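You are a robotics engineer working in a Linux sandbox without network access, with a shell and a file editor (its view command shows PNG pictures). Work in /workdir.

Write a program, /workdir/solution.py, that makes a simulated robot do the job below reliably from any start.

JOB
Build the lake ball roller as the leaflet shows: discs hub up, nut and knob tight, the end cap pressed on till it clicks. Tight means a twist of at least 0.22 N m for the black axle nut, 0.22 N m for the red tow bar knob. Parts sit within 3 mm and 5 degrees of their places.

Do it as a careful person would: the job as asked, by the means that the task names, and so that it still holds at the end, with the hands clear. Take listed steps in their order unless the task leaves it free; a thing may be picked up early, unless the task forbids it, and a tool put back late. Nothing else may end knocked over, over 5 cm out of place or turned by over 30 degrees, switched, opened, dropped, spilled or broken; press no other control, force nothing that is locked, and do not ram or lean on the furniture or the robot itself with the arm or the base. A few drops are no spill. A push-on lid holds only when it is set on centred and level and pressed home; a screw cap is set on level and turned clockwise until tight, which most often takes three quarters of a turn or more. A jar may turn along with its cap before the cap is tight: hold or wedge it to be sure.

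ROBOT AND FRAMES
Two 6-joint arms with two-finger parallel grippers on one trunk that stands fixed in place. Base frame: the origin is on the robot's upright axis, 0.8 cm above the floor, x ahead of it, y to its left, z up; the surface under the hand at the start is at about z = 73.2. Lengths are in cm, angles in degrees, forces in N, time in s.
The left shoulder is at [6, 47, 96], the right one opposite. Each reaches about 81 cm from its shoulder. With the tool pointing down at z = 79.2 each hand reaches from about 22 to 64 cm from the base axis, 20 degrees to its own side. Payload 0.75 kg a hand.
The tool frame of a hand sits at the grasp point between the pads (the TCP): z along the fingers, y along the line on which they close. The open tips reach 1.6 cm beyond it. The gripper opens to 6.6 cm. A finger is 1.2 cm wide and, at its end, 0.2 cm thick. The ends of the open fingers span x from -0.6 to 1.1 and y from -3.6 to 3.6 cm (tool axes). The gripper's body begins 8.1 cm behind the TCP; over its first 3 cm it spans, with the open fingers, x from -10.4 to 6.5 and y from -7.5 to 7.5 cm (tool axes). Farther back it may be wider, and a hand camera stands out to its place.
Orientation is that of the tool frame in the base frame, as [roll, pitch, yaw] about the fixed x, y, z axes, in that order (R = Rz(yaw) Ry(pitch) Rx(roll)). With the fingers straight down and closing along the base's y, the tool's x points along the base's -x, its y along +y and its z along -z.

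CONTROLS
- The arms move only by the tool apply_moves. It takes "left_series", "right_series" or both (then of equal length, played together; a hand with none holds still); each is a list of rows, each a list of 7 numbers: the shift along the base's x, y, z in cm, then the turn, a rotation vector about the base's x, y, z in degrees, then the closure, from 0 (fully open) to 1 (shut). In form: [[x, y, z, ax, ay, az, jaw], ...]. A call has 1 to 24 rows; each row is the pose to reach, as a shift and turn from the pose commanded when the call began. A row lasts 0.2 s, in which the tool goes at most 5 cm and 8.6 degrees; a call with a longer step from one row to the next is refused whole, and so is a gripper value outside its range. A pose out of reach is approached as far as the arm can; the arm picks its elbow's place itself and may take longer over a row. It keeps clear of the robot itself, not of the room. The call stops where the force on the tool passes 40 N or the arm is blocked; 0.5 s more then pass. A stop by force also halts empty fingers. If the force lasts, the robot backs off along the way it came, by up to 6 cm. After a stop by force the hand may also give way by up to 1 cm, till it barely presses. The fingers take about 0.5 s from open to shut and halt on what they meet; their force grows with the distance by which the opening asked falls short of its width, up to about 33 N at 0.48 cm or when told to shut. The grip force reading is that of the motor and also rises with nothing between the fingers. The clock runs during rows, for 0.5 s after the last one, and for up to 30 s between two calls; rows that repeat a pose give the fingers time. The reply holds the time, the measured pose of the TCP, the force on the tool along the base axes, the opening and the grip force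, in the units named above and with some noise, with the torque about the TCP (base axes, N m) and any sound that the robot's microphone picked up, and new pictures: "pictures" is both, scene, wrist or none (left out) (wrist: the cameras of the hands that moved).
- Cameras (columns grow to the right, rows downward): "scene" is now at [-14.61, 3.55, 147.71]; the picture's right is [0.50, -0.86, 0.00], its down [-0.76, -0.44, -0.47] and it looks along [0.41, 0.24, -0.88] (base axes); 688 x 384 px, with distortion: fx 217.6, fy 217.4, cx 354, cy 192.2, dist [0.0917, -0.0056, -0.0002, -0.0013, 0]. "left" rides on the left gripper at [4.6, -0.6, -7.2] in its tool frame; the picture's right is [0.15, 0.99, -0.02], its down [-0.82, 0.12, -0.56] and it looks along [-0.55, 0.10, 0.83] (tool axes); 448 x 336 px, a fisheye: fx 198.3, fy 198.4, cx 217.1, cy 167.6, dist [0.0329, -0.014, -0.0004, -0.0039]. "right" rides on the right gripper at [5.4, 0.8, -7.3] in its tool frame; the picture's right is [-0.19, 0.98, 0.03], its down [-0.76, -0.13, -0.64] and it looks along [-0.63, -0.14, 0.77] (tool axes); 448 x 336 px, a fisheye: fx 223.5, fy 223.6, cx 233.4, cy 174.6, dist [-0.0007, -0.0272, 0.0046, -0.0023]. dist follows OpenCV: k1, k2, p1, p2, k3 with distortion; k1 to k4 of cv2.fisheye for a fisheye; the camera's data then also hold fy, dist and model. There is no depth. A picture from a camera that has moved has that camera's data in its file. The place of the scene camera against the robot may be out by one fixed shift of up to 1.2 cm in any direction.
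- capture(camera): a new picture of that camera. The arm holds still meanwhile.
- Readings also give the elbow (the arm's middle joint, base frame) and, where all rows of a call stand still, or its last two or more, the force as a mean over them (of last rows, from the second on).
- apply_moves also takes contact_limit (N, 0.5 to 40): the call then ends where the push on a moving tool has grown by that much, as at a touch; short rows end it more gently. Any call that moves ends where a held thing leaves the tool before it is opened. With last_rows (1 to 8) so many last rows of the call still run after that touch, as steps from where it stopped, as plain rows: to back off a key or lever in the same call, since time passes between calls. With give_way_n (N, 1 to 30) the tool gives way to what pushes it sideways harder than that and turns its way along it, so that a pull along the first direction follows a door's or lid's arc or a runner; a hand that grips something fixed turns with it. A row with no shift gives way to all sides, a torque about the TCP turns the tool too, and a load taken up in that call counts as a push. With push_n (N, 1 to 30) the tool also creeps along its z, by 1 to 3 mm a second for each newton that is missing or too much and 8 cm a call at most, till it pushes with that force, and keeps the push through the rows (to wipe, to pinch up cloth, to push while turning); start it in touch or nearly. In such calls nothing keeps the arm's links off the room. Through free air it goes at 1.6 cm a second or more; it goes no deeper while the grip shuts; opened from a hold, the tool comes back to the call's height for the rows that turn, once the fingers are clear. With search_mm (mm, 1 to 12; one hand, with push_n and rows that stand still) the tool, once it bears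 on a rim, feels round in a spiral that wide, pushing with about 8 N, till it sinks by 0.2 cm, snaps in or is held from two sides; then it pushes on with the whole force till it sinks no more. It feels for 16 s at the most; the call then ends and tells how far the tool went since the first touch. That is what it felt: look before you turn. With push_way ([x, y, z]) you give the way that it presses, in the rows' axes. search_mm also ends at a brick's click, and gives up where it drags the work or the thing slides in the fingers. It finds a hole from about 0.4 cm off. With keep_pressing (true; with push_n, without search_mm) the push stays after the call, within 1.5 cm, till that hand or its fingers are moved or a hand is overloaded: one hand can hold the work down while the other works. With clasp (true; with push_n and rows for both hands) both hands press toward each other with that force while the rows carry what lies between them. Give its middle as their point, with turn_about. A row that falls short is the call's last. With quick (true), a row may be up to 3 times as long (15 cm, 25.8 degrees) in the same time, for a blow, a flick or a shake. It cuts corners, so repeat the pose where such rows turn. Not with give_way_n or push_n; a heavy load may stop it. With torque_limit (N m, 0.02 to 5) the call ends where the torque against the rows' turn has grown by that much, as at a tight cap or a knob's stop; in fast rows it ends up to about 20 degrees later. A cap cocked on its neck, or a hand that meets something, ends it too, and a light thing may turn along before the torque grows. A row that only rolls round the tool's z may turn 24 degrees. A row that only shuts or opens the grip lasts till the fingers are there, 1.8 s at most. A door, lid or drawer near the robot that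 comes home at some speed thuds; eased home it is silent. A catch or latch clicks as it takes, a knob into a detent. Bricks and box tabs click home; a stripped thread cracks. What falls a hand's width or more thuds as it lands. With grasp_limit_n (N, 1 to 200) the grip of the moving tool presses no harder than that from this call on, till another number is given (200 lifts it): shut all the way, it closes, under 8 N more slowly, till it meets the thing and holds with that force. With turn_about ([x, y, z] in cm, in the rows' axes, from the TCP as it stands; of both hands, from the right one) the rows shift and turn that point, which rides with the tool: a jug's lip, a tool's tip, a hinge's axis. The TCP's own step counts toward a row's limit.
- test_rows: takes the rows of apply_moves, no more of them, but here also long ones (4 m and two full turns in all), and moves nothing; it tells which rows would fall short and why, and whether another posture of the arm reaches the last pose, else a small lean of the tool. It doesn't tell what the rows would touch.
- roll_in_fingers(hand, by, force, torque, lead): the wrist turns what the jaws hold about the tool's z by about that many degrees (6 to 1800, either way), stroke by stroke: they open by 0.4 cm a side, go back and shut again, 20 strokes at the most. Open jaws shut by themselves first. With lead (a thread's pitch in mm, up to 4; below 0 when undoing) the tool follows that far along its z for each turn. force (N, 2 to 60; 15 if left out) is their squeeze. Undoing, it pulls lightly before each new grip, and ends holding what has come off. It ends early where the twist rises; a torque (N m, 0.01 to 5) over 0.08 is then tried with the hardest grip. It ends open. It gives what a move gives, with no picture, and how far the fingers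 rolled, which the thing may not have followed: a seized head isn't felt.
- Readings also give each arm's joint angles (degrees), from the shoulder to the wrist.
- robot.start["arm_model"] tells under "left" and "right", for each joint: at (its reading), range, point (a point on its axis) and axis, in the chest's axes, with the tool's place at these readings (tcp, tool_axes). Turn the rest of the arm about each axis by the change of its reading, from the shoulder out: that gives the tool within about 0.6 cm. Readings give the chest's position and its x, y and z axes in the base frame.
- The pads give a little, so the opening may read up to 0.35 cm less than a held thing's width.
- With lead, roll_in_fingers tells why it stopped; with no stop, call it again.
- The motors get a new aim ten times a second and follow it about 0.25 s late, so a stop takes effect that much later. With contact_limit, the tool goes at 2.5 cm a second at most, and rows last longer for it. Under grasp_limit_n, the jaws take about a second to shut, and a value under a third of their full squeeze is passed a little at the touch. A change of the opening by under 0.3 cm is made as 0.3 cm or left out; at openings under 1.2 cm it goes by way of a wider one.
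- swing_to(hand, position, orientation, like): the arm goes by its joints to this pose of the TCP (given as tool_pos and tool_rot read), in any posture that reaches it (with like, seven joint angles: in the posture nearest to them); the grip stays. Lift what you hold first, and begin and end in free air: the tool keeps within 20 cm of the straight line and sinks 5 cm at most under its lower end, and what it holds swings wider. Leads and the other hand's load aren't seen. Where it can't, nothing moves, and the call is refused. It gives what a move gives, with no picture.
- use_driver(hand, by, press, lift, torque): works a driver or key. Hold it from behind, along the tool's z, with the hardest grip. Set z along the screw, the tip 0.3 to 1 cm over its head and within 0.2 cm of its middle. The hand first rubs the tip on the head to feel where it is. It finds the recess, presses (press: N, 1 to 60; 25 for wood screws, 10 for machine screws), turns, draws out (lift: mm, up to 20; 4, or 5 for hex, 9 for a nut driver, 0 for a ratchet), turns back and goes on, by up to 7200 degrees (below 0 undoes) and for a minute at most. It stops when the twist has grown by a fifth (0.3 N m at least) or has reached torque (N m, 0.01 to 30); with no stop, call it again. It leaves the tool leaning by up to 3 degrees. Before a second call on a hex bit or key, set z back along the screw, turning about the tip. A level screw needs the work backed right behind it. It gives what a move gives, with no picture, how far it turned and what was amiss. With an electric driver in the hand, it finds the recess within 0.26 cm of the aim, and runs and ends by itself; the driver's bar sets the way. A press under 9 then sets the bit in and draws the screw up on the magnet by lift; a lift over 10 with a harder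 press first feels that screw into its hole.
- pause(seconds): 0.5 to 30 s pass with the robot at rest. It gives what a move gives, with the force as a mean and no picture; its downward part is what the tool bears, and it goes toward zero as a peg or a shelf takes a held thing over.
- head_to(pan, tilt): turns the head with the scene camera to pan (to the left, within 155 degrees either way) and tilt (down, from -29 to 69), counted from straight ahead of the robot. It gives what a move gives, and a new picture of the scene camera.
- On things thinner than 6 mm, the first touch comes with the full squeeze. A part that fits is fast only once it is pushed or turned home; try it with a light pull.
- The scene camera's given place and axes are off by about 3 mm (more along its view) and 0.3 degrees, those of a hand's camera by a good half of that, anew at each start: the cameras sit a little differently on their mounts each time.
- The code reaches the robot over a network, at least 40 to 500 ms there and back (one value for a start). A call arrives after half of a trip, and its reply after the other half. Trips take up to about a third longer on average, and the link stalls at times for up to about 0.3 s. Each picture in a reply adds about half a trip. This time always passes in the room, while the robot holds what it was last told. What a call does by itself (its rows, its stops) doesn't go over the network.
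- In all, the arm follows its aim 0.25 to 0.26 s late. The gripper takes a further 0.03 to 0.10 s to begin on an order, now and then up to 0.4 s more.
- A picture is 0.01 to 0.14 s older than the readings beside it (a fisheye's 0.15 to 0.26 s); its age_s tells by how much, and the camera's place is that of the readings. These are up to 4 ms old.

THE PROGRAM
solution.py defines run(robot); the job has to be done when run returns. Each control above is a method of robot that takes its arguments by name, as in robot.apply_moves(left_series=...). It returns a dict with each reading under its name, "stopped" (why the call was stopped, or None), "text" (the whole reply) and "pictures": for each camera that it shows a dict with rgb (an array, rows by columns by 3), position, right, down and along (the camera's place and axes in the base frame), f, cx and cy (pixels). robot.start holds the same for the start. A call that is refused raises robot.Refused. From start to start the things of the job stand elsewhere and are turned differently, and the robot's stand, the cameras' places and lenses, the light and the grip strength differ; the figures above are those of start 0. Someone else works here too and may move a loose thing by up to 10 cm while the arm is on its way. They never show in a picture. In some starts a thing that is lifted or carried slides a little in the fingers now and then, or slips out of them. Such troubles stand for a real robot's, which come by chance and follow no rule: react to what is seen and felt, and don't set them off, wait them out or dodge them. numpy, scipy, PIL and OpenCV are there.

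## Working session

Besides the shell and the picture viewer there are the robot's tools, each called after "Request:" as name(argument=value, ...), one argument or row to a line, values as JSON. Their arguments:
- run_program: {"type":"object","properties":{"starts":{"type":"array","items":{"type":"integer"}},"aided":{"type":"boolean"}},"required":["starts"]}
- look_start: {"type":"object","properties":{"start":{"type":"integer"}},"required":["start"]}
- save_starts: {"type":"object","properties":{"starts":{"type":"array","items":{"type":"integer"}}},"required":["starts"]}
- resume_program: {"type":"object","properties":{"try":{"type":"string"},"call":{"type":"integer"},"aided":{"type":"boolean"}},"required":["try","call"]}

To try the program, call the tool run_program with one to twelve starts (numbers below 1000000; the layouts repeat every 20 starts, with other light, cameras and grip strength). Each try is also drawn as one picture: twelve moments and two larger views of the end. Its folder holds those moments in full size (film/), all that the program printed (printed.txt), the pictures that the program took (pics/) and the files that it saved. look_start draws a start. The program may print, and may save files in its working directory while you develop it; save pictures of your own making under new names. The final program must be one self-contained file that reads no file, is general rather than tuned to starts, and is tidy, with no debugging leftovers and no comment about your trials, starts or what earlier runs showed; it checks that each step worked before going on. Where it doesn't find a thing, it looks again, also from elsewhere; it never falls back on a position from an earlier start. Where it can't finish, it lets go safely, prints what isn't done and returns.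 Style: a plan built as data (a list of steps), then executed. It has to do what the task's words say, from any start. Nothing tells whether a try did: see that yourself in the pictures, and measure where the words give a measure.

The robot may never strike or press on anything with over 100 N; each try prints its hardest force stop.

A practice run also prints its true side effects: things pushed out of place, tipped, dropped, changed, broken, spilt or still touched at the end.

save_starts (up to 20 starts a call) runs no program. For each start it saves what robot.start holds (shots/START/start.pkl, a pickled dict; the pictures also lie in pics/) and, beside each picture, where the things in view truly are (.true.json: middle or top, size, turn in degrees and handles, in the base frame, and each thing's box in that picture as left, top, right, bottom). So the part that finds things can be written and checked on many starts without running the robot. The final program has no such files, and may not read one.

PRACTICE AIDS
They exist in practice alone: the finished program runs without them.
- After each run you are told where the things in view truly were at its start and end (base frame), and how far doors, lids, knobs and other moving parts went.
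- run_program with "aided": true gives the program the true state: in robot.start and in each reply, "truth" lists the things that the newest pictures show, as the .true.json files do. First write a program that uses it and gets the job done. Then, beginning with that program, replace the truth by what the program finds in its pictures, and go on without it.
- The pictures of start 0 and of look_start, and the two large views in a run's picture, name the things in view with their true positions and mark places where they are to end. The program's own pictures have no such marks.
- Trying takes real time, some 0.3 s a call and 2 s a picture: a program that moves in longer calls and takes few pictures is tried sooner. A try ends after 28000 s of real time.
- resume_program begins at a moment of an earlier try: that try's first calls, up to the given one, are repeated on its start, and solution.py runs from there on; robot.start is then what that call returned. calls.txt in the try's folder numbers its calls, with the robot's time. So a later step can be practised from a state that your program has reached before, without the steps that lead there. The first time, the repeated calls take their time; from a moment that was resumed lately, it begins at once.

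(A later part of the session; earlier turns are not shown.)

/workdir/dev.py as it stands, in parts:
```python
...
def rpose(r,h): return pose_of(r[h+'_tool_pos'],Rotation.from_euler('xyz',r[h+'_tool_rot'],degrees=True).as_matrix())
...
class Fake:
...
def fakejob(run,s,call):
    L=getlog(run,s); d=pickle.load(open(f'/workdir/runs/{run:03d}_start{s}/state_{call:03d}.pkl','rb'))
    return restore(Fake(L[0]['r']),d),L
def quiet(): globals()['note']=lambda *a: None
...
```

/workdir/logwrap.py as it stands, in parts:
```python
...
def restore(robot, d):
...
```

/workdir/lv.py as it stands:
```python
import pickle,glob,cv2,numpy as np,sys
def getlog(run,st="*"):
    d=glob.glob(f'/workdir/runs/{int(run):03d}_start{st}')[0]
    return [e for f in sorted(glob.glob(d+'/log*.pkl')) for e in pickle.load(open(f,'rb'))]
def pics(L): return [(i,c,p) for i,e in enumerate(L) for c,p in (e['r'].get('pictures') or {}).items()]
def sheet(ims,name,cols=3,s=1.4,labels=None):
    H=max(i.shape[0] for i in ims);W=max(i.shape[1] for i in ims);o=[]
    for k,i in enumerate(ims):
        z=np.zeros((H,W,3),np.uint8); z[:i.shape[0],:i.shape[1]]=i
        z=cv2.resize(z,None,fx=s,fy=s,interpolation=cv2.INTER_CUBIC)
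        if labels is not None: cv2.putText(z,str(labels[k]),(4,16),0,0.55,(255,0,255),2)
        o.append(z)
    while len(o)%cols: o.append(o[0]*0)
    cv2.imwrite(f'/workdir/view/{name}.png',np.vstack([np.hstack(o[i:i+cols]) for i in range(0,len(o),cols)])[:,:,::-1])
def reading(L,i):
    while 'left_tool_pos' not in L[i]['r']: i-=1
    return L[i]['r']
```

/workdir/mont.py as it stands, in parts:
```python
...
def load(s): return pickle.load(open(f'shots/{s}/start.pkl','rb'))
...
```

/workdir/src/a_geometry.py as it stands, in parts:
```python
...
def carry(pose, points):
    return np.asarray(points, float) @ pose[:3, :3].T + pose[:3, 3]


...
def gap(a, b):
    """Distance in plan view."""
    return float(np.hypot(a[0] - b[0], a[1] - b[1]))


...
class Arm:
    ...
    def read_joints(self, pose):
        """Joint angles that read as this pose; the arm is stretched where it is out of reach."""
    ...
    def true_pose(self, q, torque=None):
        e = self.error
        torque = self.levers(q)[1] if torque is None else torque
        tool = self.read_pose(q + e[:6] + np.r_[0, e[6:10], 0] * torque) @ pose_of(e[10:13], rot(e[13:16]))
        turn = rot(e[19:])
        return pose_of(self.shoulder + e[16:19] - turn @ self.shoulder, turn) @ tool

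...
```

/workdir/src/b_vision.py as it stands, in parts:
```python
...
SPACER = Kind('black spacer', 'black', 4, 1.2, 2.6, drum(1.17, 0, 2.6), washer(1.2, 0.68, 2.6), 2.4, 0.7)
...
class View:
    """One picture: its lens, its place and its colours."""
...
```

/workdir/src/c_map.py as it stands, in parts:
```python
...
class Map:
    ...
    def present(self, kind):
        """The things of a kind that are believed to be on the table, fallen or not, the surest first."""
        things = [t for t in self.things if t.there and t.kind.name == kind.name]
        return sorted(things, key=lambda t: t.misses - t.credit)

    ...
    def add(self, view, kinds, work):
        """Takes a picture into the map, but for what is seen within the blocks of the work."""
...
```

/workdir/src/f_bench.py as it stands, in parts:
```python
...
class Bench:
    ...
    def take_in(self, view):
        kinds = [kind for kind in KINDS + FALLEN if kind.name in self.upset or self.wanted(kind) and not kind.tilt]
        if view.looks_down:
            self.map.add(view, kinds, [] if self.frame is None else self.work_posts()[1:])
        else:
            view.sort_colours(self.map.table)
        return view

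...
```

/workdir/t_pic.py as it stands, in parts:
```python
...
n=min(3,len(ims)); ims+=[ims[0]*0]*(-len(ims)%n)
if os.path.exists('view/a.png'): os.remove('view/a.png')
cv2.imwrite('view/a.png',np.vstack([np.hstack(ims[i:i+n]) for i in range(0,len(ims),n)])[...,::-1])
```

View /workdir/runs/034_start132/film.png

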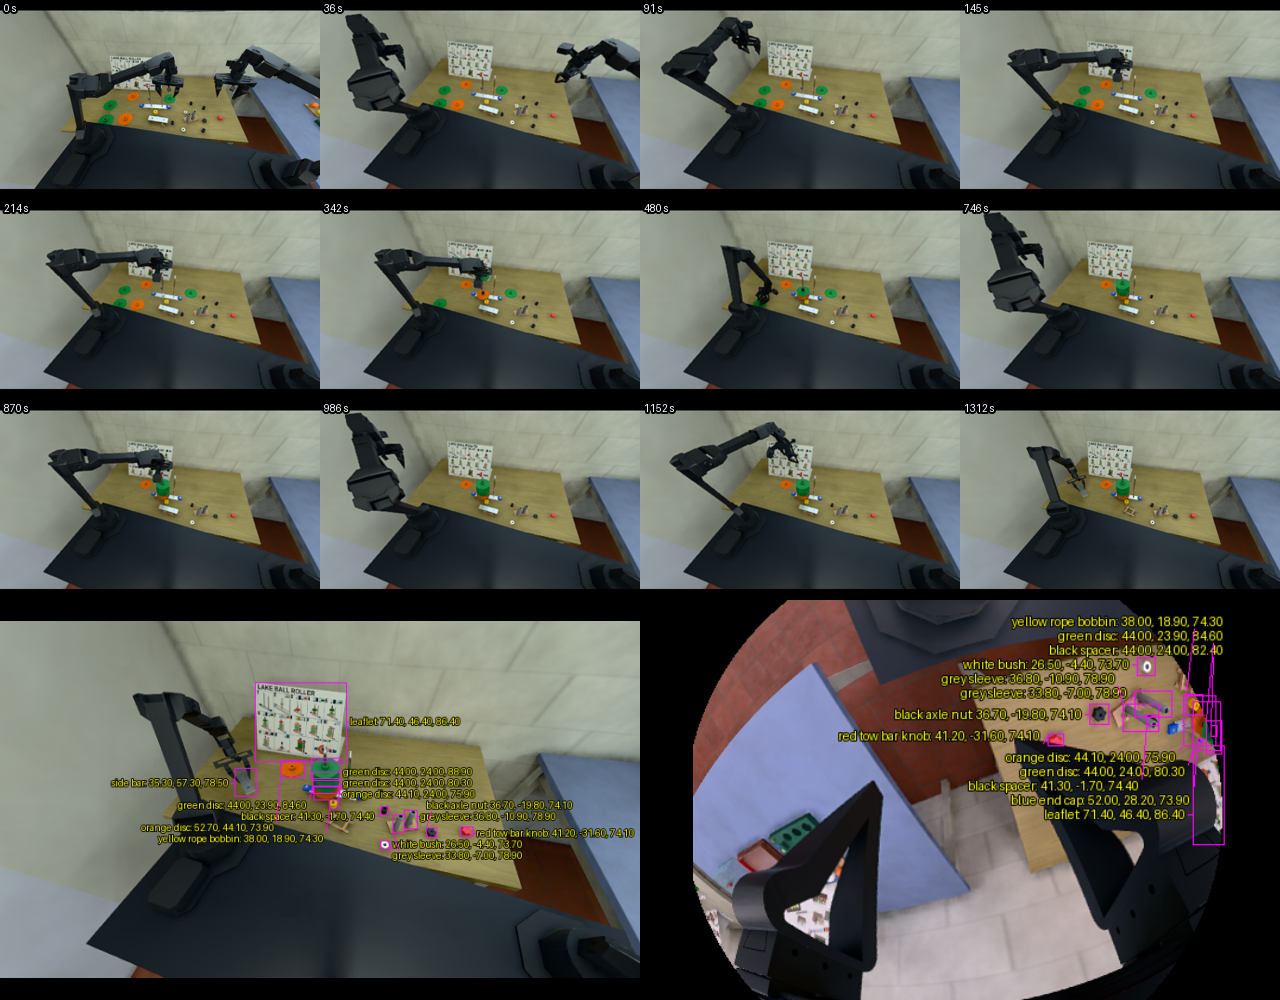

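```bash
cd /workdir && ls -la runs/034_start132 | head -40; ls runs/034_start132/pics | wc -l; cat logwrap.py; ls runs/034_start125/pics | wc -l;  ls runs/033_start124/pics | wc -l
```

```text
total 1992
drwxr-xr-x   4 agent agent    4096 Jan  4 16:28 .
drwxr-xr-x 120 agent agent    4096 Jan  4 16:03 ..
-rw-r--r--   1 agent agent    7944 Jan  1  1970 calls.txt
drwxr-xr-x   2 agent agent    4096 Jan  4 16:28 film
-rw-r--r--   1 agent agent 1297961 Jan  1  1970 film.png
drwxr-xr-x   2 agent agent   12288 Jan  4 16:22 pics
-rw-r--r--   1 agent agent     212 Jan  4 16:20 printed.txt
-rw-r--r--   1 agent agent  106392 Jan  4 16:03 solution.py
-rw-r--r--   1 agent agent    2216 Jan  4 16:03 state_000.pkl
-rw-r--r--   1 agent agent   45189 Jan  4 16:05 state_023.pkl
-rw-r--r--   1 agent agent   47554 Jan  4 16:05 state_032.pkl
-rw-r--r--   1 agent agent   50083 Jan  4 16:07 state_055.pkl
-rw-r--r--   1 agent agent   52337 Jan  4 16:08 state_072.pkl
-rw-r--r--   1 agent agent   54824 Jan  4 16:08 state_086.pkl
-rw-r--r--   1 agent agent   56934 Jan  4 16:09 state_102.pkl
-rw-r--r--   1 agent agent   61961 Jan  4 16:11 state_132.pkl
-rw-r--r--   1 agent agent   64067 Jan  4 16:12 state_152.pkl
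-rw-r--r--   1 agent agent   68719 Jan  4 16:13 state_186.pkl
-rw-r--r--   1 agent agent   70914 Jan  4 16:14 state_202.pkl
300

# ---- DEV ONLY ----
import pickle as _pk, traceback as _tb
LOG = []
class _Spy:
    def __init__(s, robot):
        s._r = robot; s.start = robot.start; s.Refused = robot.Refused; s.tag = ''
        LOG.append(dict(name='start', k={}, r=robot.start, tag=''))
    def __getattr__(s, name):
        f = getattr(s._r, name)
        def g(**k):
            r = f(**k); LOG.append(dict(name=name, k=k, r=r, tag=s.tag)); return r
        return g
NOTES = []
def note(*a):
    NOTES.append((len(LOG) - 1, ' '.join(np.array2string(x, precision=2, suppress_small=True) if isinstance(x, np.ndarray) else ('%.2f' % x if isinstance(x, float) else str(x)) for x in a)))
_run = run
def run(robot):
    try: _run(_Spy(robot))
    except Exception: note(_tb.format_exc()); print(_tb.format_exc()[-300:])
    finally:
        [_pk.dump(LOG[i:i + 120], open('log%02d.pkl' % (i // 120), 'wb')) for i in range(0, len(LOG), 120)]; open('notes.txt', 'w').write('\n'.join('%d %s' % n for n in NOTES) + '\n')
def _flat(job):
    M = job.map; ix = {t: i for i, t in enumerate(M.things)}
    views = [dict({k: v for k, v in w.__dict__.items() if k not in ('rgb','image','colours','wood','dark','tone','last','arm','sightings')}, arm=w.arm and w.arm.name, sightings=[[ix[t], *r] for t, *r in w.sightings]) for w in M.views]
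    return dict(views=views, things=[dict(t.__dict__, kind=t.kind.name + (str(t.kind.tilt) if t.kind.tilt else '')) for t in M.things], map={k: v for k, v in M.__dict__.items() if k not in ('arms','views','things')},
        hands={h.name: dict({k: v for k, v in h.__dict__.items() if k not in ('robot','arm','reply','lost')}, error=h.arm.error, load=h.load and dict(h.load.__dict__, kind=h.load.kind.name)) for h in (job.left, job.right)},
        rods={n: dict(r.__dict__, stack=[(k.name, l) for k, l in r.stack]) for n, r in job.rods.items()},
        job={k: v for k, v in job.__dict__.items() if k not in ('robot','left','right','map','rods','placed','awkward')})
def checkpoint(job, tag):
    job.robot.tag = tag; note('=====', tag)
    try: _pk.dump(_flat(job), open('state_%03d.pkl' % (len(LOG) - 1), 'wb'))
    except Exception as e: note('no checkpoint', e)
def restore(robot, d):
    K = {k.name + (str(k.tilt) if k.tilt else ''): k for k in KINDS + FALLEN}; g = Hand.regain; Hand.regain = lambda s: None; job = Job(robot); Hand.regain = g; M = job.map
    for h in (job.left, job.right):
        x = dict(d['hands'][h.name]); h.arm.error = x.pop('error'); h.__dict__.update(x); h.load = x.get('load') and Load(**dict(x['load'], kind=K[x['load']['kind']]))
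    M.__dict__.update(d['map']); M.things = [Thing(**dict(t, kind=K[t['kind']])) for t in d['things']]; job.__dict__.update(d['job'])
    for x in d['views']:
        w = View.__new__(View); w.__dict__.update(x, arm=x['arm'] and getattr(job, x['arm']).arm, sightings=[[M.things[i], *r] for i, *r in x['sightings']]); M.views.append(w)
    for n, r in d['rods'].items(): r.pop('level', 0); job.rods[n].__dict__.update(r, stack=[(K[k], l) for k, l in r['stack']])
    return job
def tr(hand, name):
    t = [t for t in hand.reply.get('truth', []) if name in t['name']]
    return t and (t[0]['centre'], t[0]['yaw'], t[0]['tilt'], {k: v for k, v in t[0].items() if k not in ('name', 'centre', 'yaw', 'tilt', 'size', 'foot_top_z')} or '')
def extra(hand): return [l for l in hand.reply['text'].split('\n') if not l.startswith(('left_', 'right_', 'chest', 'head', 'time', 'left joints'))]
def ft(hand): return np.r_[hand.reply['left_force'], hand.reply['left_moment']]
346
438
```

```bash
cd /workdir && ls runs/034_start132/pics | grep png | tr '\n' ' ' | cut -c1-2600; echo; cat runs/034_start132/pics/$(ls runs/034_start132/pics | grep "left.json" | tail -1) | head -c 900; cat > tmp_a.py <<'EOF'
from dev import *
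for n in (23,32,132,152,186,202):
    d=pickle.load(open(f'runs/034_start132/state_{n:03d}.pkl','rb'))
    print(n,[(t['kind'],np.round(t['place'],1).tolist(),t['there'],round(t['credit'],1),t['misses']) for t in d['things'] if 'spacer' in t['kind'] or 'nut' in t['kind'] or 'sleeve' in t['kind']], d['job']['upset'])
EOF
python3 tmp_a.py
```

```text
000_left.png 000_right.png 000_scene.png 008_scene.png 009_right.png 011_right.png 015_right.png 017_right.png 022_left.png 024_left.png 026_left.png 028_left.png 030_left.png 035_left.png 036_left.png 038_left.png 039_left.png 042_left.png 045_left.png 053_left.png 057_left.png 060_left.png 065_left.png 069_left.png 078_left.png 080_left.png 082_left.png 087_left.png 091_left.png 094_left.png 099_left.png 100_left.png 101_left.png 104_left.png 107_left.png 111_left.png 115_left.png 117_left.png 118_left.png 123_left.png 125_left.png 128_left.png 134_left.png 135_left.png 141_right.png 143_right.png 148_right.png 157_left.png 159_left.png 161_left.png 164_left.png 169_left.png 170_left.png 172_left.png 178_left.png 181_left.png 185_left.png 191_left.png 192_left.png 198_right.png 200_right.png 205_right.png 212_left.png 215_left.png 217_left.png 220_left.png 229_left.png 230_left.png 232_left.png 234_left.png 237_left.png 241_left.png 246_left.png 247_left.png 253_right.png 255_right.png 258_right.png 267_left.png 271_scene.png 272_right.png 273_right.png 275_right.png 276_right.png 279_left.png 280_left.png 282_left.png 283_left.png 284_left.png 287_left.png 288_left.png 289_left.png 290_left.png 295_scene.png 296_right.png 297_right.png 299_right.png 300_right.png 303_left.png 304_left.png 305_left.png 307_left.png 308_left.png 311_left.png 312_left.png 313_left.png 314_left.png 319_scene.png 320_right.png 321_right.png 323_right.png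 324_right.png 327_left.png 328_left.png 329_left.png 330_left.png 332_left.png 335_left.png 336_left.png 337_left.png 338_left.png 342_scene.png 343_right.png 344_right.png 346_right.png 347_right.png 350_left.png 351_left.png 352_left.png 353_left.png 355_left.png 358_left.png 359_left.png 360_left.png 361_left.png 365_scene.png 366_right.png 367_right.png 369_right.png 370_right.png 373_left.png 374_left.png 375_left.png 376_left.png 377_left.png 381_left.png 382_left.png 383_left.png 384_left.png 386_left.png 389_left.png 

{"position": [36.55, 57.53, 87.94], "right": [-0.8308, 0.5425, 0.1245], "down": [0.5532, 0.8294, 0.0772], "along": [-0.0614, 0.133, -0.9893], "f": 199.3, "cx": 229.3, "cy": 173.3, "fy": 199.5, "dist": [0.0406, -0.0295, 0.0036, -0.0031], "model": "fisheye", "age_s": 0.217}23 [('black spacer', [48.6, -19.6], True, np.float64(6.7), 0), ('black axle nut', [36.5, -19.4], True, np.float64(5.1), 0), ('black spacer', [51.8, -9.1], True, np.float64(6.7), 0), ('black spacer', [28.1, -18.2], True, np.float64(4.3), 0), ('black spacer', [30.3, 4.4], True, np.float64(5.5), 0), ('grey sleeve', [33.6, -6.7], True, np.float64(4.0), 0), ('grey sleeve', [36.6, -10.5], True, np.float64(4.5), 0), ('grey sleeve', [42.7, 1.5], np.False_, np.float64(0.2), 1)] set()
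32 [('black spacer', [48.6, -19.7], True, np.float64(6.7), 0), ('black axle nut', [36.5, -19.4], True, np.float64(5.1), 0), ('black spacer', [51.8, -9.1], True, np.float64(6.7), 0), ('black spacer', [28.1, -18.2], True, np.float64(4.3), 0), ('black spacer', [30.3, 4.4], True, np.float64(5.5), 0), ('grey sleeve', [33.6, -6.7], True, np.float64(4.0), 0), ('grey sleeve', [36.6, -10.6], True, np.float64(4.5), 0), ('grey sleeve', [42.8, 1.5], np.False_, np.float64(0.2), 1)] set()
132 [('black spacer', [48.6, -19.7], False, np.float64(7.6), 0), ('black axle nut', [36.4, -19.4], True, np.float64(5.4), 0), ('black spacer', [51.7, -9.2], True, np.float64(9.4), 0), ('black spacer', [28.0, -18.2], True, np.float64(5.7), 0), ('black spacer', [30.3, 4.3], False, np.float64(6.5), 0), ('grey sleeve', [33.6, -6.7], True, np.float64(5.1), 0), ('grey sleeve', [36.5, -10.6], True, np.float64(5.7), 0), ('grey sleeve', [42.7, 1.5], np.False_, np.float64(0.2), 1), ('black spacer', [45.0, 2.0], False, np.float64(3.8), 0), ('black spacer', [31.4, -8.8], True, np.float64(0.0), 0)] set()
152 [('black spacer', [48.6, -19.7], False, np.float64(7.6), 0), ('black axle nut', [36.4, -19.4], True, np.float64(5.4), 0), ('black spacer', [51.7, -9.2], True, np.float64(9.4), 0), ('black spacer', [28.0, -18.2], True, np.float64(5.7), 0), ('black spacer', [30.3, 4.3], False, np.float64(6.5), 0), ('grey sleeve', [33.6, -6.7], True, np.float64(5.1), 0), ('grey sleeve', [36.5, -10.6], True, np.float64(5.7), 0), ('grey sleeve', [42.7, 1.5], np.False_, np.float64(0.2), 1), ('black spacer', [45.0, 2.0], False, np.float64(3.8), 0), ('black spacer', [31.4, -8.8], True, np.float64(0.0), 0)] set()
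186 [('black spacer', [48.6, -19.7], False, np.float64(7.6), 0), ('black axle nut', [36.4, -19.4], True, np.float64(5.4), 0), ('black spacer', [51.7, -9.1], False, np.float64(10.3), 0), ('black spacer', [28.0, -18.2], True, np.float64(5.7), 0), ('black spacer', [30.3, 4.4], False, np.float64(6.5), 0), ('grey sleeve', [33.6, -6.7], True, np.float64(5.3), 0), ('grey sleeve', [36.5, -10.6], True, np.float64(5.7), 0), ('grey sleeve', [42.7, 1.5], np.False_, np.float64(0.2), 1), ('black spacer', [45.1, 2.0], False, np.float64(3.8), 0), ('black spacer', [31.4, -8.8], np.False_, np.float64(0.0), 1), ('black spacer', [45.1, 2.2], False, np.float64(3.8), 0)] set()
202 [('black spacer', [48.6, -19.7], False, np.float64(7.6), 0), ('black axle nut', [36.4, -19.4], True, np.float64(5.4), 0), ('black spacer', [51.7, -9.1], False, np.float64(10.3), 0), ('black spacer', [28.0, -18.2], True, np.float64(5.7), 0), ('black spacer', [30.3, 4.4], False, np.float64(6.5), 0), ('grey sleeve', [33.6, -6.7], True, np.float64(5.3), 0), ('grey sleeve', [36.5, -10.6], True, np.float64(5.7), 0), ('grey sleeve', [42.7, 1.5], np.False_, np.float64(0.2), 1), ('black spacer', [45.1, 2.0], False, np.float64(3.8), 0), ('black spacer', [31.4, -8.8], np.False_, np.float64(0.0), 1), ('black spacer', [45.1, 2.2], False, np.float64(3.8), 0)] set()
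```

```bash
cd /workdir && cat > t_png.py <<'EOF'
# t_png.py RUNDIR NAME... : pictures of pics/ on one sheet
import sys,os,cv2,numpy as np
ims=[]
for n in sys.argv[2:]:
    im=cv2.resize(cv2.imread(f'runs/{sys.argv[1]}/pics/{n}.png'),(448,336)); cv2.putText(im,n,(4,16),0,0.55,(0,255,255),2); ims.append(im)
n=min(3,len(ims)); ims+=[ims[0]*0]*(-len(ims)%n)
if os.path.exists('view/a.png'): os.remove('view/a.png')
cv2.imwrite('view/a.png',np.vstack([np.hstack(ims[i:i+n]) for i in range(0,len(ims),n)]))
EOF
python3 t_png.py 034_start132 253_right 255_right 258_right 267_left 272_right 273_right 280_left 282_left 283_left; ls runs/034_start132/pics | grep png | tail -4
```

```text
383_left.png
384_left.png
386_left.png
389_left.png
```

View /workdir/view/a.png

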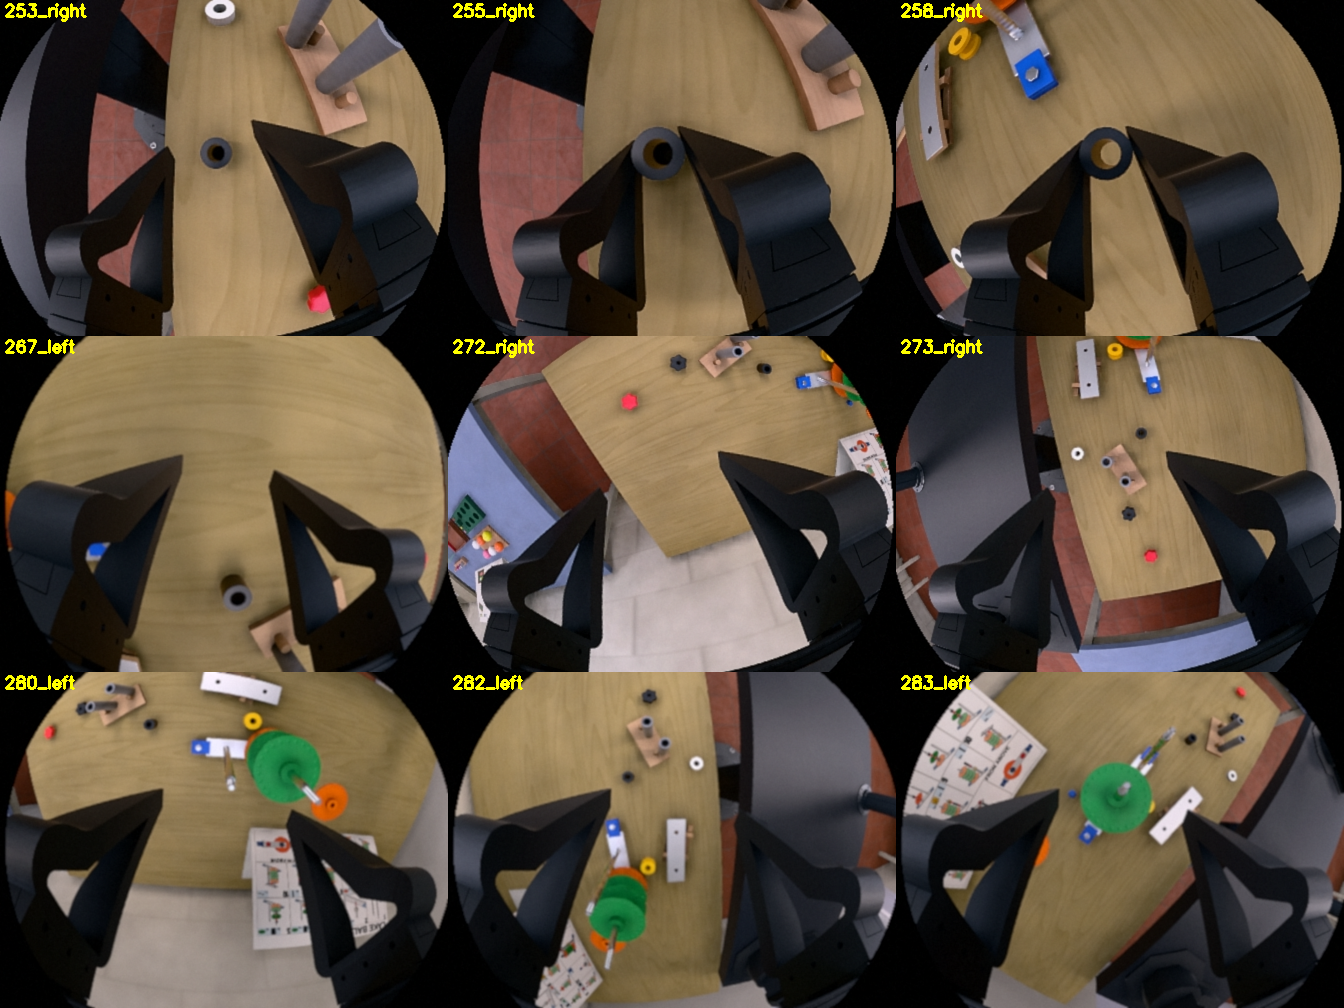

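```bash
cd /workdir && cat >> dev.py <<'EOF'
def pngjob(d,state):
    st=pickle.load(open(f'/workdir/runs/{d}/state_{state:03d}.pkl','rb')); start=pickle.load(open('/workdir/shots/0/start.pkl','rb'))
    return restore(Fake(start),st)
def pngview(job,d,name):
    p=json.load(open(f'/workdir/runs/{d}/pics/{name}.json')); p['rgb']=cv2.imread(f'/workdir/runs/{d}/pics/{name}.png')[...,::-1].copy(); c=name.split('_')[1]
    if c=='scene': return View(p)
    arm=getattr(job,c).arm; mount=[v for v in job.map.views if v.arm is arm][0].mount
    return View(p,arm,arm.read_joints(View(p).given@np.linalg.inv(mount)))
EOF
cat > tmp_a.py <<'EOF'
from dev import *
import dev,os,resource
dev.quiet(); D='034_start132'
job=pngjob(D,202); M=job.map
sp=M.present(SPACER)[0]; sp.there=False
job.upset.add(SPACER.name)
names=sorted(n[:-4] for n in os.listdir(f'runs/{D}/pics') if n.endswith('png'))
for n in [n for n in names if 267<=int(n[:3])<=int(sys.argv[1])]:
    t0=time.time(); v=job.take_in(pngview(job,D,n))
    print(n,round(time.time()-t0,1),resource.getrusage(0).ru_maxrss//1000,[(t.kind.name,t.kind.tilt,np.round(t.place,1).tolist(),bool(t.there),round(float(t.credit),1),t.misses) for t in M.things if gap(t.place,np.array([41.3,-1.7]))<2.5][-4:])
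print([(t.kind.name,t.kind.tilt,np.round(t.place,1).tolist(),round(float(t.credit),1),t.misses) for t in M.things if t.there])
EOF
OMP_NUM_THREADS=1 python3 tmp_a.py 305
```

```text
267_left 0.3 109 [('white bush', 0.0, [40.1, -1.8], True, 0.5, 0)]
271_scene 0.8 125 [('white bush', 0.0, [40.1, -1.8], False, 0.5, 0), ('black spacer', 0.0, [40.9, -1.4], True, 0.8, 0)]
272_right 0.5 125 [('white bush', 0.0, [40.1, -1.8], False, 0.5, 0), ('black spacer', 0.0, [40.9, -1.4], True, 1.7, 0)]
273_right 0.5 128 [('white bush', 0.0, [40.1, -1.8], False, 0.5, 0), ('black spacer', 0.0, [41.0, -1.4], True, 2.6, 0)]
275_right 0.6 132 [('white bush', 0.0, [40.1, -1.8], False, 0.5, 0), ('black spacer', 0.0, [41.0, -1.4], True, 2.6, 0)]
276_right 0.5 137 [('white bush', 0.0, [40.1, -1.8], False, 0.5, 0), ('black spacer', 0.0, [41.0, -1.4], True, 3.4, 0)]
279_left 0.3 142 [('white bush', 0.0, [40.1, -1.8], False, 0.5, 0), ('black spacer', 0.0, [41.0, -1.4], True, 3.4, 0)]
280_left 0.6 147 [('white bush', 0.0, [40.1, -1.8], False, 0.5, 0), ('black spacer', 0.0, [41.0, -1.4], True, 4.2, 0)]
282_left 0.5 152 [('white bush', 0.0, [40.1, -1.8], False, 0.5, 0), ('black spacer', 0.0, [40.9, -1.4], True, 4.8, 0)]
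283_left 0.7 157 [('white bush', 0.0, [40.1, -1.8], False, 0.5, 0), ('black spacer', 0.0, [40.9, -1.4], True, 5.5, 0)]
284_left 0.6 162 [('white bush', 0.0, [40.1, -1.8], False, 0.5, 0), ('black spacer', 0.0, [40.9, -1.4], True, 5.5, 0)]
287_left 0.5 166 [('white bush', 0.0, [40.1, -1.8], False, 0.5, 0), ('black spacer', 0.0, [40.9, -1.4], True, 5.5, 0)]
288_left 0.4 171 [('white bush', 0.0, [40.1, -1.8], False, 0.5, 0), ('black spacer', 0.0, [40.9, -1.4], True, 5.5, 0)]
289_left 0.5 176 [('white bush', 0.0, [40.1, -1.8], False, 0.5, 0), ('black spacer', 0.0, [40.9, -1.4], True, 6.2, 0)]
290_left 0.5 181 [('white bush', 0.0, [40.1, -1.8], False, 0.5, 0), ('black spacer', 0.0, [40.9, -1.4], True, 6.2, 0)]
295_scene 0.8 197 [('white bush', 0.0, [40.1, -1.8], False, 0.5, 0), ('black spacer', 0.0, [40.9, -1.4], True, 7.0, 0)]
296_right 0.5 197 [('white bush', 0.0, [40.1, -1.8], False, 0.5, 0), ('black spacer', 0.0, [40.9, -1.4], True, 7.9, 0)]
297_right 0.6 199 [('white bush', 0.0, [40.1, -1.8], False, 0.5, 0), ('black spacer', 0.0, [40.9, -1.4], True, 8.8, 0)]
299_right 0.6 203 [('white bush', 0.0, [40.1, -1.8], False, 0.5, 0), ('black spacer', 0.0, [40.9, -1.4], True, 8.8, 0)]
300_right 0.5 208 [('white bush', 0.0, [40.1, -1.8], False, 0.5, 0), ('black spacer', 0.0, [40.9, -1.4], True, 9.6, 0)]
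303_left 0.4 213 [('white bush', 0.0, [40.1, -1.8], False, 0.5, 0), ('black spacer', 0.0, [41.0, -1.4], True, 9.6, 0)]
304_left 0.7 218 [('white bush', 0.0, [40.1, -1.8], False, 0.5, 0), ('black spacer', 0.0, [40.9, -1.4], True, 10.3, 0)]
305_left 0.6 223 [('white bush', 0.0, [40.1, -1.8], False, 0.5, 0), ('black spacer', 0.0, [40.9, -1.4], True, 11.0, 0)]
[('white bush', 0.0, [26.2, -4.2], 20.3, 0), ('red tow bar knob', 0.0, [41.0, -31.3], 16.2, 0), ('orange disc', 0.0, [52.0, 44.5], 17.3, 0), ('black axle nut', 0.0, [36.5, -19.5], 15.7, 0), ('side bar', 0.0, [30.9, 15.6], 22.3, 0), ('clamp', 0.0, [42.7, 32.9], 12.0, 0), ('grey sleeve', 0.0, [33.6, -6.7], 12.1, 0), ('yellow bobbin', 0.0, [37.5, 19.2], 12.1, 0), ('clamp', 0.0, [45.1, 9.7], 17.3, 0), ('grey sleeve', 0.0, [36.6, -10.6], 13.1, 0), ('blue end cap', 0.0, [51.5, 28.6], 11.9, 0), ('black spacer', 0.0, [40.9, -1.4], 11.0, 0), ('side bar', 0.0, [73.3, 25.6], 0.2, 0), ('red tow bar knob', 0.0, [48.8, 45.7], 0.7, 0)]
```

View /workdir/view/a.png

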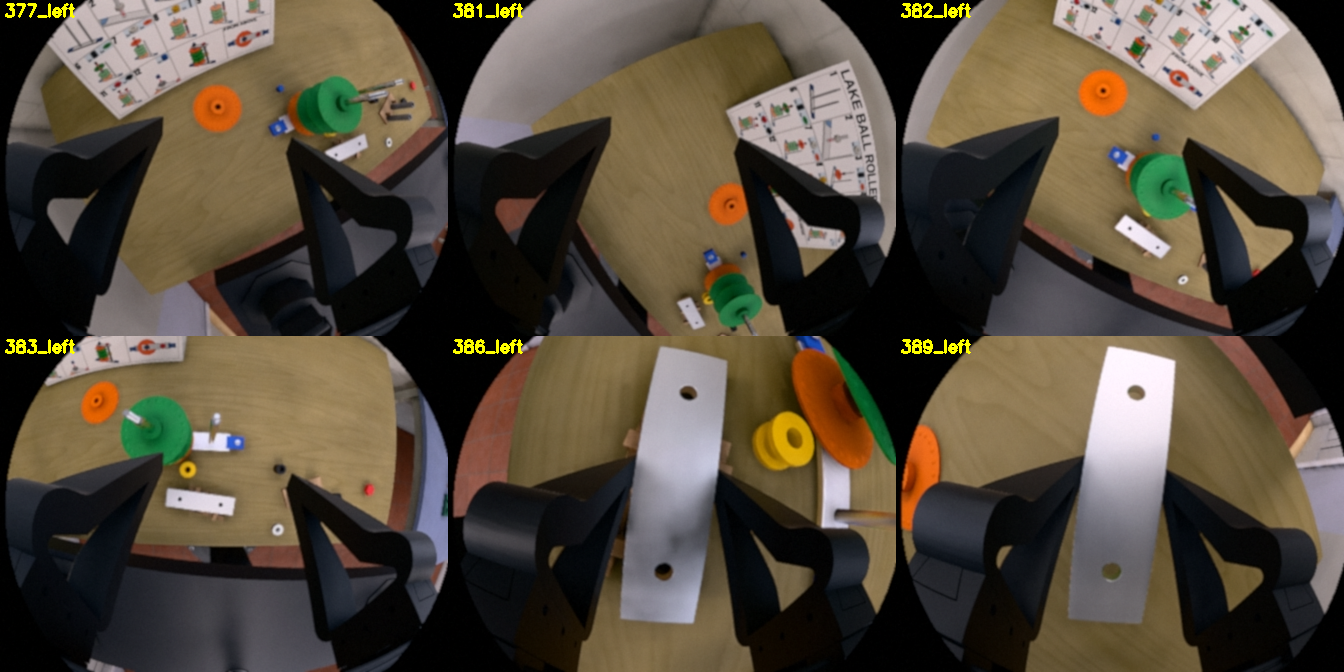

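```bash
cd /workdir && head -22 src/a_geometry.py; sh nt.sh 034_start136 '.' 170 | awk '/===== bridge/{f=1} f' | head -30; cat > tmp_a.py <<'EOF'
from dev import *
L=getlog(34,136)
i0=[i for i,l in enumerate(L) if 'bridge' in l['tag']][0]
for i in range(i0,i0+16):
    r=L[i]['r']; k=L[i]['k']
    t=[t for t in r.get('truth',[]) if 'side bar' in t['name']]
    print(i,L[i]['name'],len(k.get('left_series',[])),r['time'],r.get('left_tool_pos'),r.get('left_tool_rot'),r.get('left_width'),r['stopped'],r.get('heard'),t and (t[0]['centre'],t[0]['yaw'],t[0]['tilt']),list(r.get('pictures') or {}))
EOF
python3 tmp_a.py
```

```text
"""Builds the lake ball roller as its leaflet shows.

The parts and the clamped frame are found by the head's and the hands' cameras, which also show how far
the arms truly stand from their readings. The left hand fits every part; the right one passes on what
the left cannot reach. PLAN, at the end of the file, lists the steps; each is checked and, if need be,
tried again.
"""
from dataclasses import dataclass, field, replace
from itertools import product
from typing import Callable

import cv2
import numpy as np
from scipy.ndimage import map_coordinates
from scipy.sparse.csgraph import dijkstra
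from scipy.spatial.transform import Rotation

# ---------------------------------------------------------------------------------------------
# Geometry (cm and degrees; a pose is a 4 x 4 matrix)
# ---------------------------------------------------------------------------------------------

UP = np.array([0.0, 0.0, 1.0])
311 ===== bridge side bar (axle)
314 tip [-0.04 0.14 0. ] 0.8369692
314 tip [-0.12 0.06 0. ] 0.6925561
314 pick left side bar [40.87 34.71] [158.2 75. 40. 0.7 0. 0. 0. ]
317 inspect side bar [40.88 34.64 75.5 ] 0.99
318 down [-0.02 0.04 -0.02]
319 grip 3.94
319 inspect side bar [40.86 34.64 75.5 ] 0.98
320 approach [ 28.23 265.56 0. 22.5 40.22]
322 STOP stopped in row 23 (left hand): the held thing left the tool; the commanded pose is now the measured one
323 TROUBLE the side bar slipped out of the fingers
326 tip [-0.06 0. 0. ] 0.8675502
326 tip [-0.08 0. 0. ] 0.6588504
326 pick left side bar [40.21 32.57] [29.06 74.75 35. 1.85 0. 0. 0. ]
329 TROUBLE the side bar is out of reach
331 tip [ 0. -0.02 0. ] 0.8628086
331 tip [ 0. -0.02 0. ] 0.6876185
350 TROUBLE the side bar is out of reach
353 tip [0. 0.04 0. ] 0.848494
353 tip [0.02 0.02 0. ] 0.61946654
372 TROUBLE the side bar is out of reach
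375 tip [-0.02 -0.04 0. ] 0.84833044
375 tip [-0.02 -0.02 0. ] 0.64781004
394 TROUBLE no side bar is found
397 tip [ 0.02 -0.04 0. ] 0.8753901
397 tip [0.04 0. 0. ] 0.68963826
416 TROUBLE the side bar is out of reach
312 apply_moves 24 992.0 [47.27, 28.26, 104.11] [-170.2, 14.3, 148.3] 6.59 None None ([41.3, 34.4, 76.3], 75.0, 0) []
313 apply_moves 24 997.6 [51.59, 31.73, 104.25] [-178.6, -37.7, -91.4] 6.59 None None ([41.3, 34.4, 76.3], 75.0, 0) []
314 apply_moves 4 999.2 [51.56, 31.75, 103.84] [-178.6, -37.8, -91.4] 6.59 None None ([41.3, 34.4, 76.3], 75.0, 0) ['left']
315 apply_moves 24 1006.1 [39.81, 33.25, 97.44] [171.7, -11.9, 143.5] 6.59 None None ([41.3, 34.4, 76.3], 75.0, 0) []
316 apply_moves 24 1011.6 [40.03, 33.3, 82.48] [177.7, -35.7, 78.8] 6.59 None None ([41.3, 34.4, 76.3], 75.0, 0) []
317 apply_moves 1 1012.6 [40.03, 33.3, 82.48] [177.7, -35.7, 78.8] 6.59 None None ([41.3, 34.4, 76.3], 75.0, 0) ['left']
318 apply_moves 8 1015.5 [39.95, 33.23, 76.45] [177.9, -36.1, 78.9] 6.59 None None ([41.3, 34.4, 76.3], 75.0, 0) []
319 apply_moves 3 1017.0 [39.98, 33.2, 76.42] [177.9, -36.1, 78.8] 3.94 None None ([41.3, 34.4, 76.4], 75.0, 0) ['left']
320 apply_moves 8 1019.6 [40.12, 33.15, 82.31] [178.3, -35.6, 78.2] 3.94 None None ([41.3, 34.3, 82.1], 75.0, 1) []
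321 apply_moves 24 1027.1 [38.12, 30.94, 96.28] [-177.5, -6.9, 165.3] 3.9 None None ([38.6, 31.5, 94.5], 162.0, 30) []
322 apply_moves 23 1032.6 [51.5, 32.12, 105.13] [-177.9, -42.8, -92.0] 0.0 stopped in row 23 (left hand): the held thing left the tool; the commanded pose is now the measured one thud ([27.2, 37.7, 75.0], -88.0, 12) ['left']
323 swing_to 0 1033.7 [51.53, 32.15, 104.93] [-178.2, -42.7, -91.9] 0.0 None thud ([22.0, 37.9, 0.8], -73.0, 179) []
324 apply_moves 3 1035.3 [51.56, 32.19, 104.71] [-178.5, -42.5, -91.6] 1.79 None None ([22.0, 37.9, 0.7], -73.0, 180) []
325 apply_moves 8 1037.8 [51.51, 32.17, 104.6] [-178.7, -42.5, -91.6] 6.59 None None ([22.0, 37.9, 0.7], -73.0, 180) ['left']
326 apply_moves 7 1040.9 [51.46, 32.01, 104.21] [-177.6, -37.7, -92.2] 6.59 None None ([22.0, 37.9, 0.7], -73.0, 180) ['left']
327 apply_moves 22 1046.5 [36.34, 33.44, 102.89] [173.3, -12.5, 125.0] 6.59 None None ([22.0, 37.9, 0.7], -73.0, 180) []
```

```bash
cd /workdir && cat > tmp_a.py <<'EOF'
from dev import *
job,L=fakejob(34,136,311); arm=job.left.arm
for i in range(319,323):
    r=L[i]['r']; t=[t for t in r.get('truth',[]) if 'side bar' in t['name']][0]
    P=arm.true_pose(arm.read_joints(rpose(r,'left')))
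    if i==319: off=np.array(t['centre'])-[40.86,34.64,75.9]
    print(i,carry(np.linalg.inv(P),np.array(t['centre'])-off),t)
print(L[322]['r']['text'][:600])
for i in (321,322):
    print(np.array(L[i]['k']['left_series'])[::2])
EOF
python3 tmp_a.py; cat t_slide.py; grep -h -A14 "===== bridge" runs/0[23]*/notes.txt | grep regard | awk '{$1="";print}' | head -70
```

```text
319 [ 0.07 -0.02  1.16] {'name': 'side bar', 'centre': [41.3, 34.4, 76.4], 'size': [15.2, 4.0, 0.8], 'yaw': 75.0, 'tilt': 0, 'foot_top_z': [75.9, 76.8]}
320 [-0.07 -0.07  1.29] {'name': 'side bar', 'centre': [41.3, 34.3, 82.1], 'size': [15.2, 4.0, 0.8], 'yaw': 75.0, 'tilt': 1, 'foot_top_z': [81.7, 82.6]}
321 [-0.3  -0.05  2.01] {'name': 'side bar', 'centre': [38.6, 31.5, 94.5], 'size': [15.2, 4.0, 0.8], 'yaw': 162.0, 'tilt': 30, 'foot_top_z': [90.3, 98.6]}
322 [-21.74  24.65  20.29] {'name': 'side bar', 'centre': [27.2, 37.7, 75.0], 'size': [15.2, 4.0, 0.8], 'yaw': -88.0, 'tilt': 12, 'foot_top_z': [74.2, 75.9]}
time: 1032.6
left_tool_pos: [51.5, 32.12, 105.13]
left_tool_rot: [-177.9, -42.8, -92.0]
left_force: [-2.0, -0.1, -0.6]
left_moment: [-0.07, -0.05, 0.05]
left_width: 0.0
left_grip_force: 23.9
left_joint angles: [1.6, 19.0, 0.0, 76.1, 43.1, 84.5, 86.2]
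left_elbow: [21.4, 46.62, 122.4]
right_tool_pos: [19.88, -52.24, 112.28]
right_tool_rot: [-179.5, -0.8, 179.8]
right_force: [0.7, -1.6, 1.5]
right_moment: [0.08, 0.03, 0.01]
right_width: 4.16
right_grip_force: 0.1
right_joint angles: [-19.7, -37.7, 0.0, 110.5, -0.8, 107.8, -19.8]
right_elbow: [-6.8, -42.42, 123.41]
left joints allow a turn about t
[[ -0.38   0.3    0.17   0.9    0.71  -0.96   1.  ]
 [ -1.31   1.23   2.82   3.67   1.43  -5.17   1.  ]
 [ -2.58   2.53   5.91   7.24   2.32 -10.04   1.  ]
 [ -3.11   3.     7.27   6.02   2.05  -7.87   1.  ]
 [ -5.13   4.38  11.57   2.23   1.11  -2.18   1.  ]
 [ -6.19   4.98  13.28   0.42   0.89   0.07   1.  ]
 [ -5.72   4.17  12.12  -2.97  -0.12   7.74   1.  ]
 [ -5.54   3.34  11.8   -8.88  -2.92  19.75   1.  ]
 [ -5.15   2.27  11.61 -15.13  -5.67  34.08   1.  ]
 [ -4.58   1.11  11.63 -20.69  -7.84  48.76   1.  ]
 [ -3.79  -0.1   11.87 -25.51  -9.35  63.72   1.  ]
 [ -2.8   -1.29  12.35 -29.53 -10.1   78.91   1.  ]]
[[  0.6   -0.57   0.36  -2.53   0.43   7.37   1.  ]
 [  1.97  -1.61   1.32  -7.56   2.29  21.91   1.  ]
 [  3.52  -2.5    2.52 -12.54   5.16  36.15   1.  ]
 [  5.21  -3.2    3.95 -17.45   9.1   49.99   1.  ]
 [  7.01  -3.68   5.6  -22.25  14.15  63.32   1.  ]
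 [  8.86  -3.9    7.45 -26.83  20.3   75.84   1.  ]
 [ 10.72  -3.85   9.46 -31.12  27.59  87.47   1.  ]
 [ 11.4   -3.32   9.97 -31.5   30.43  91.4    1.  ]
 [ 12.47  -0.53   9.37 -27.7   32.69  94.98   1.  ]
 [ 12.93   0.96   9.05 -25.71  33.84  96.84   1.  ]
 [ 13.04   1.34   8.97 -25.21  34.13  97.31   1.  ]
 [ 13.05   1.37   8.97 -25.16  34.16  97.36   1.  ]]
import re,glob,sys,numpy as np
for f in sorted(g for r in sys.argv[1:] for g in glob.glob(f'runs/0{r}*/notes.txt')):
    o=[]; prev=''; n=0
    for l in open(f):
        m=re.match(r'\d+ pick \w+ (.*?) \[',l)
        if m: kind=m[1].split()[-1]; n+=1
        m=re.match(r'(\d+) regard \[(.*?)\] (\S+)',l)
        if m:
            d=np.array(m[2].split(),float)
            if np.linalg.norm(d)>.28 or float(m[3])<.5: o.append(f'{m[1]} {kind} after {prev} {np.hypot(*d[:2]):.1f},{d[2]:.1f} s{m[3]}')
        if 'slipped' in l: o.append('OUT '+kind)
        if l[0]!=' ': prev=l.split()[1]
    if o: print(f[5:17],n,'; '.join(o))
 regard [0.01 0.01 0.01] 0.82 0.00
 regard [ 0. -0. 0.02] 0.84 0.00
 regard [ 0.05 -0.03 0.07] 0.89 0.00
 regard [0.03 0.01 0.01] 0.89 0.00
 regard [ 0.04 0.01 -0.03] 0.91 0.00
 regard [ 0.02 0.02 -0.05] 0.94 0.00
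 regard [-0.01 0.05 -0.04] 0.94 0.00
 regard [-0.03 -0.07 -0.03] 0.94 0.00
 regard [-0.02 0.02 -0.27] 0.88 -0.02
 regard [0. 0.02 0.01] 0.90 0.00
 regard [ 0.06 -0.01 0.05] 0.91 0.00
 regard [ 0.02 0.04 -0.03] 0.95 0.00
 regard [ 0.2 -0.07 -0.34] 0.85 -0.02
 regard [ 0.01 0. -0.01] 0.90 0.00
 regard [ 0.17 -0. -0.48] 0.92 -0.02
 regard [ 0.04 0.01 -0.01] 0.75 0.00
 regard [0.04 0.04 0.01] 0.90 0.00
 regard [ 0.01 -0.01 -0. ] 0.89 0.00
 regard [ 0.05 -0.02 -0.25] 0.84 0.00
 regard [ 0.01 0.02 -0.26] 0.88 0.00
 regard [-0.03 -0.03 0.02] 0.77 0.00
 regard [ 0.02 -0.01 -0.03] 0.80 0.00
 regard [ 0.06 -0. 0.02] 0.95 0.00
 regard [-0.01 0.03 0.02] 0.90 0.00
 regard [-0.06 -0.01 0.03] 0.80 0.00
 regard [ 0.02 0.01 -0.02] 0.93 0.00
 regard [ 0.01 -0.01 0.04] 0.85 0.00
 regard [0.01 0.04 0.02] 0.90 0.00
 regard [ 0.03 -0.01 -0.05] 0.92 0.00
 regard [ 0.01 -0.02 -0. ] 0.77 0.00
 regard [-0.01 -0.02 0. ] 0.80 0.00
 regard [-0.08 0.01 0.01] 0.70 0.00
 regard [-0.06 -0.03 -0. ] 0.85 0.00
 regard [-0.04 0. -0.01] 0.90 0.00
 regard [ 0.07 -0. -0. ] 0.93 0.00
 regard [ 0.01 -0.02 -0.02] 0.86 0.00
 regard [-0.04 0. 0. ] 0.89 0.00
 regard [ 0.02 0. -0.06] 0.93 0.00
 regard [-0.03 -0.02 -0. ] 0.88 0.00
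 regard [ 0.1 -0. 0.03] 0.92 0.00
 regard [-0.02 0.01 0.01] 0.90 0.00
 regard [-0.08 0.02 0.06] 0.92 0.00
 regard [-0. -0.03 0.03] 0.91 0.00
 regard [ 0. 0.01 -0. ] 0.97 0.00
 regard [-0.01 -0.04 0.05] 0.90 0.00
 regard [-0.03 -0.03 0.02] 0.93 0.00
 regard [-0.01 0. -0. ] 0.93 0.00
 regard [-0.06 0.04 0.02] 0.84 0.00
 regard [-0.02 0.04 0.05] 0.86 0.00
 regard [-0.02 -0.01 0.01] 0.90 0.00
 regard [ 0.03 -0.02 -0.02] 0.94 0.00
 regard [ 0.02 0.03 -0.02] 0.92 0.00
 regard [-0.01 -0.02 -0.01] 0.97 0.00
 regard [-0.08 0.02 0.04] 0.92 0.00
 regard [-0.01 0.02 -0.03] 0.92 0.00
 regard [-0.03 -0.01 0.01] 0.93 0.00
 regard [-0.06 0.01 0.03] 0.85 0.00
 regard [-0.04 -0.02 -0.02] 0.77 0.00
 regard [ 0.18 -0.02 -0.45] 0.84 0.00
 regard [-0.02 0.02 -0.01] 0.85 0.00
 regard [ 0.03 -0. 0.03] 0.89 0.00
 regard [ 0.02 -0. -0. ] 0.88 0.00
 regard [-0.01 -0. 0.02] 0.90 0.00
 regard [ 0.05 0. -0.02] 0.95 0.00
 regard [-0.04 -0.02 -0.01] 0.91 0.00
 regard [0.01 0.05 0.01] 0.95 0.00
 regard [ 0.02 -0.05 -0.01] 0.95 0.00
 regard [-0. 0.03 0.01] 0.93 0.00
 regard [-0.01 0.03 0.05] 0.92 0.00
 regard [0.02 0.07 0.03] 0.92 0.00
```

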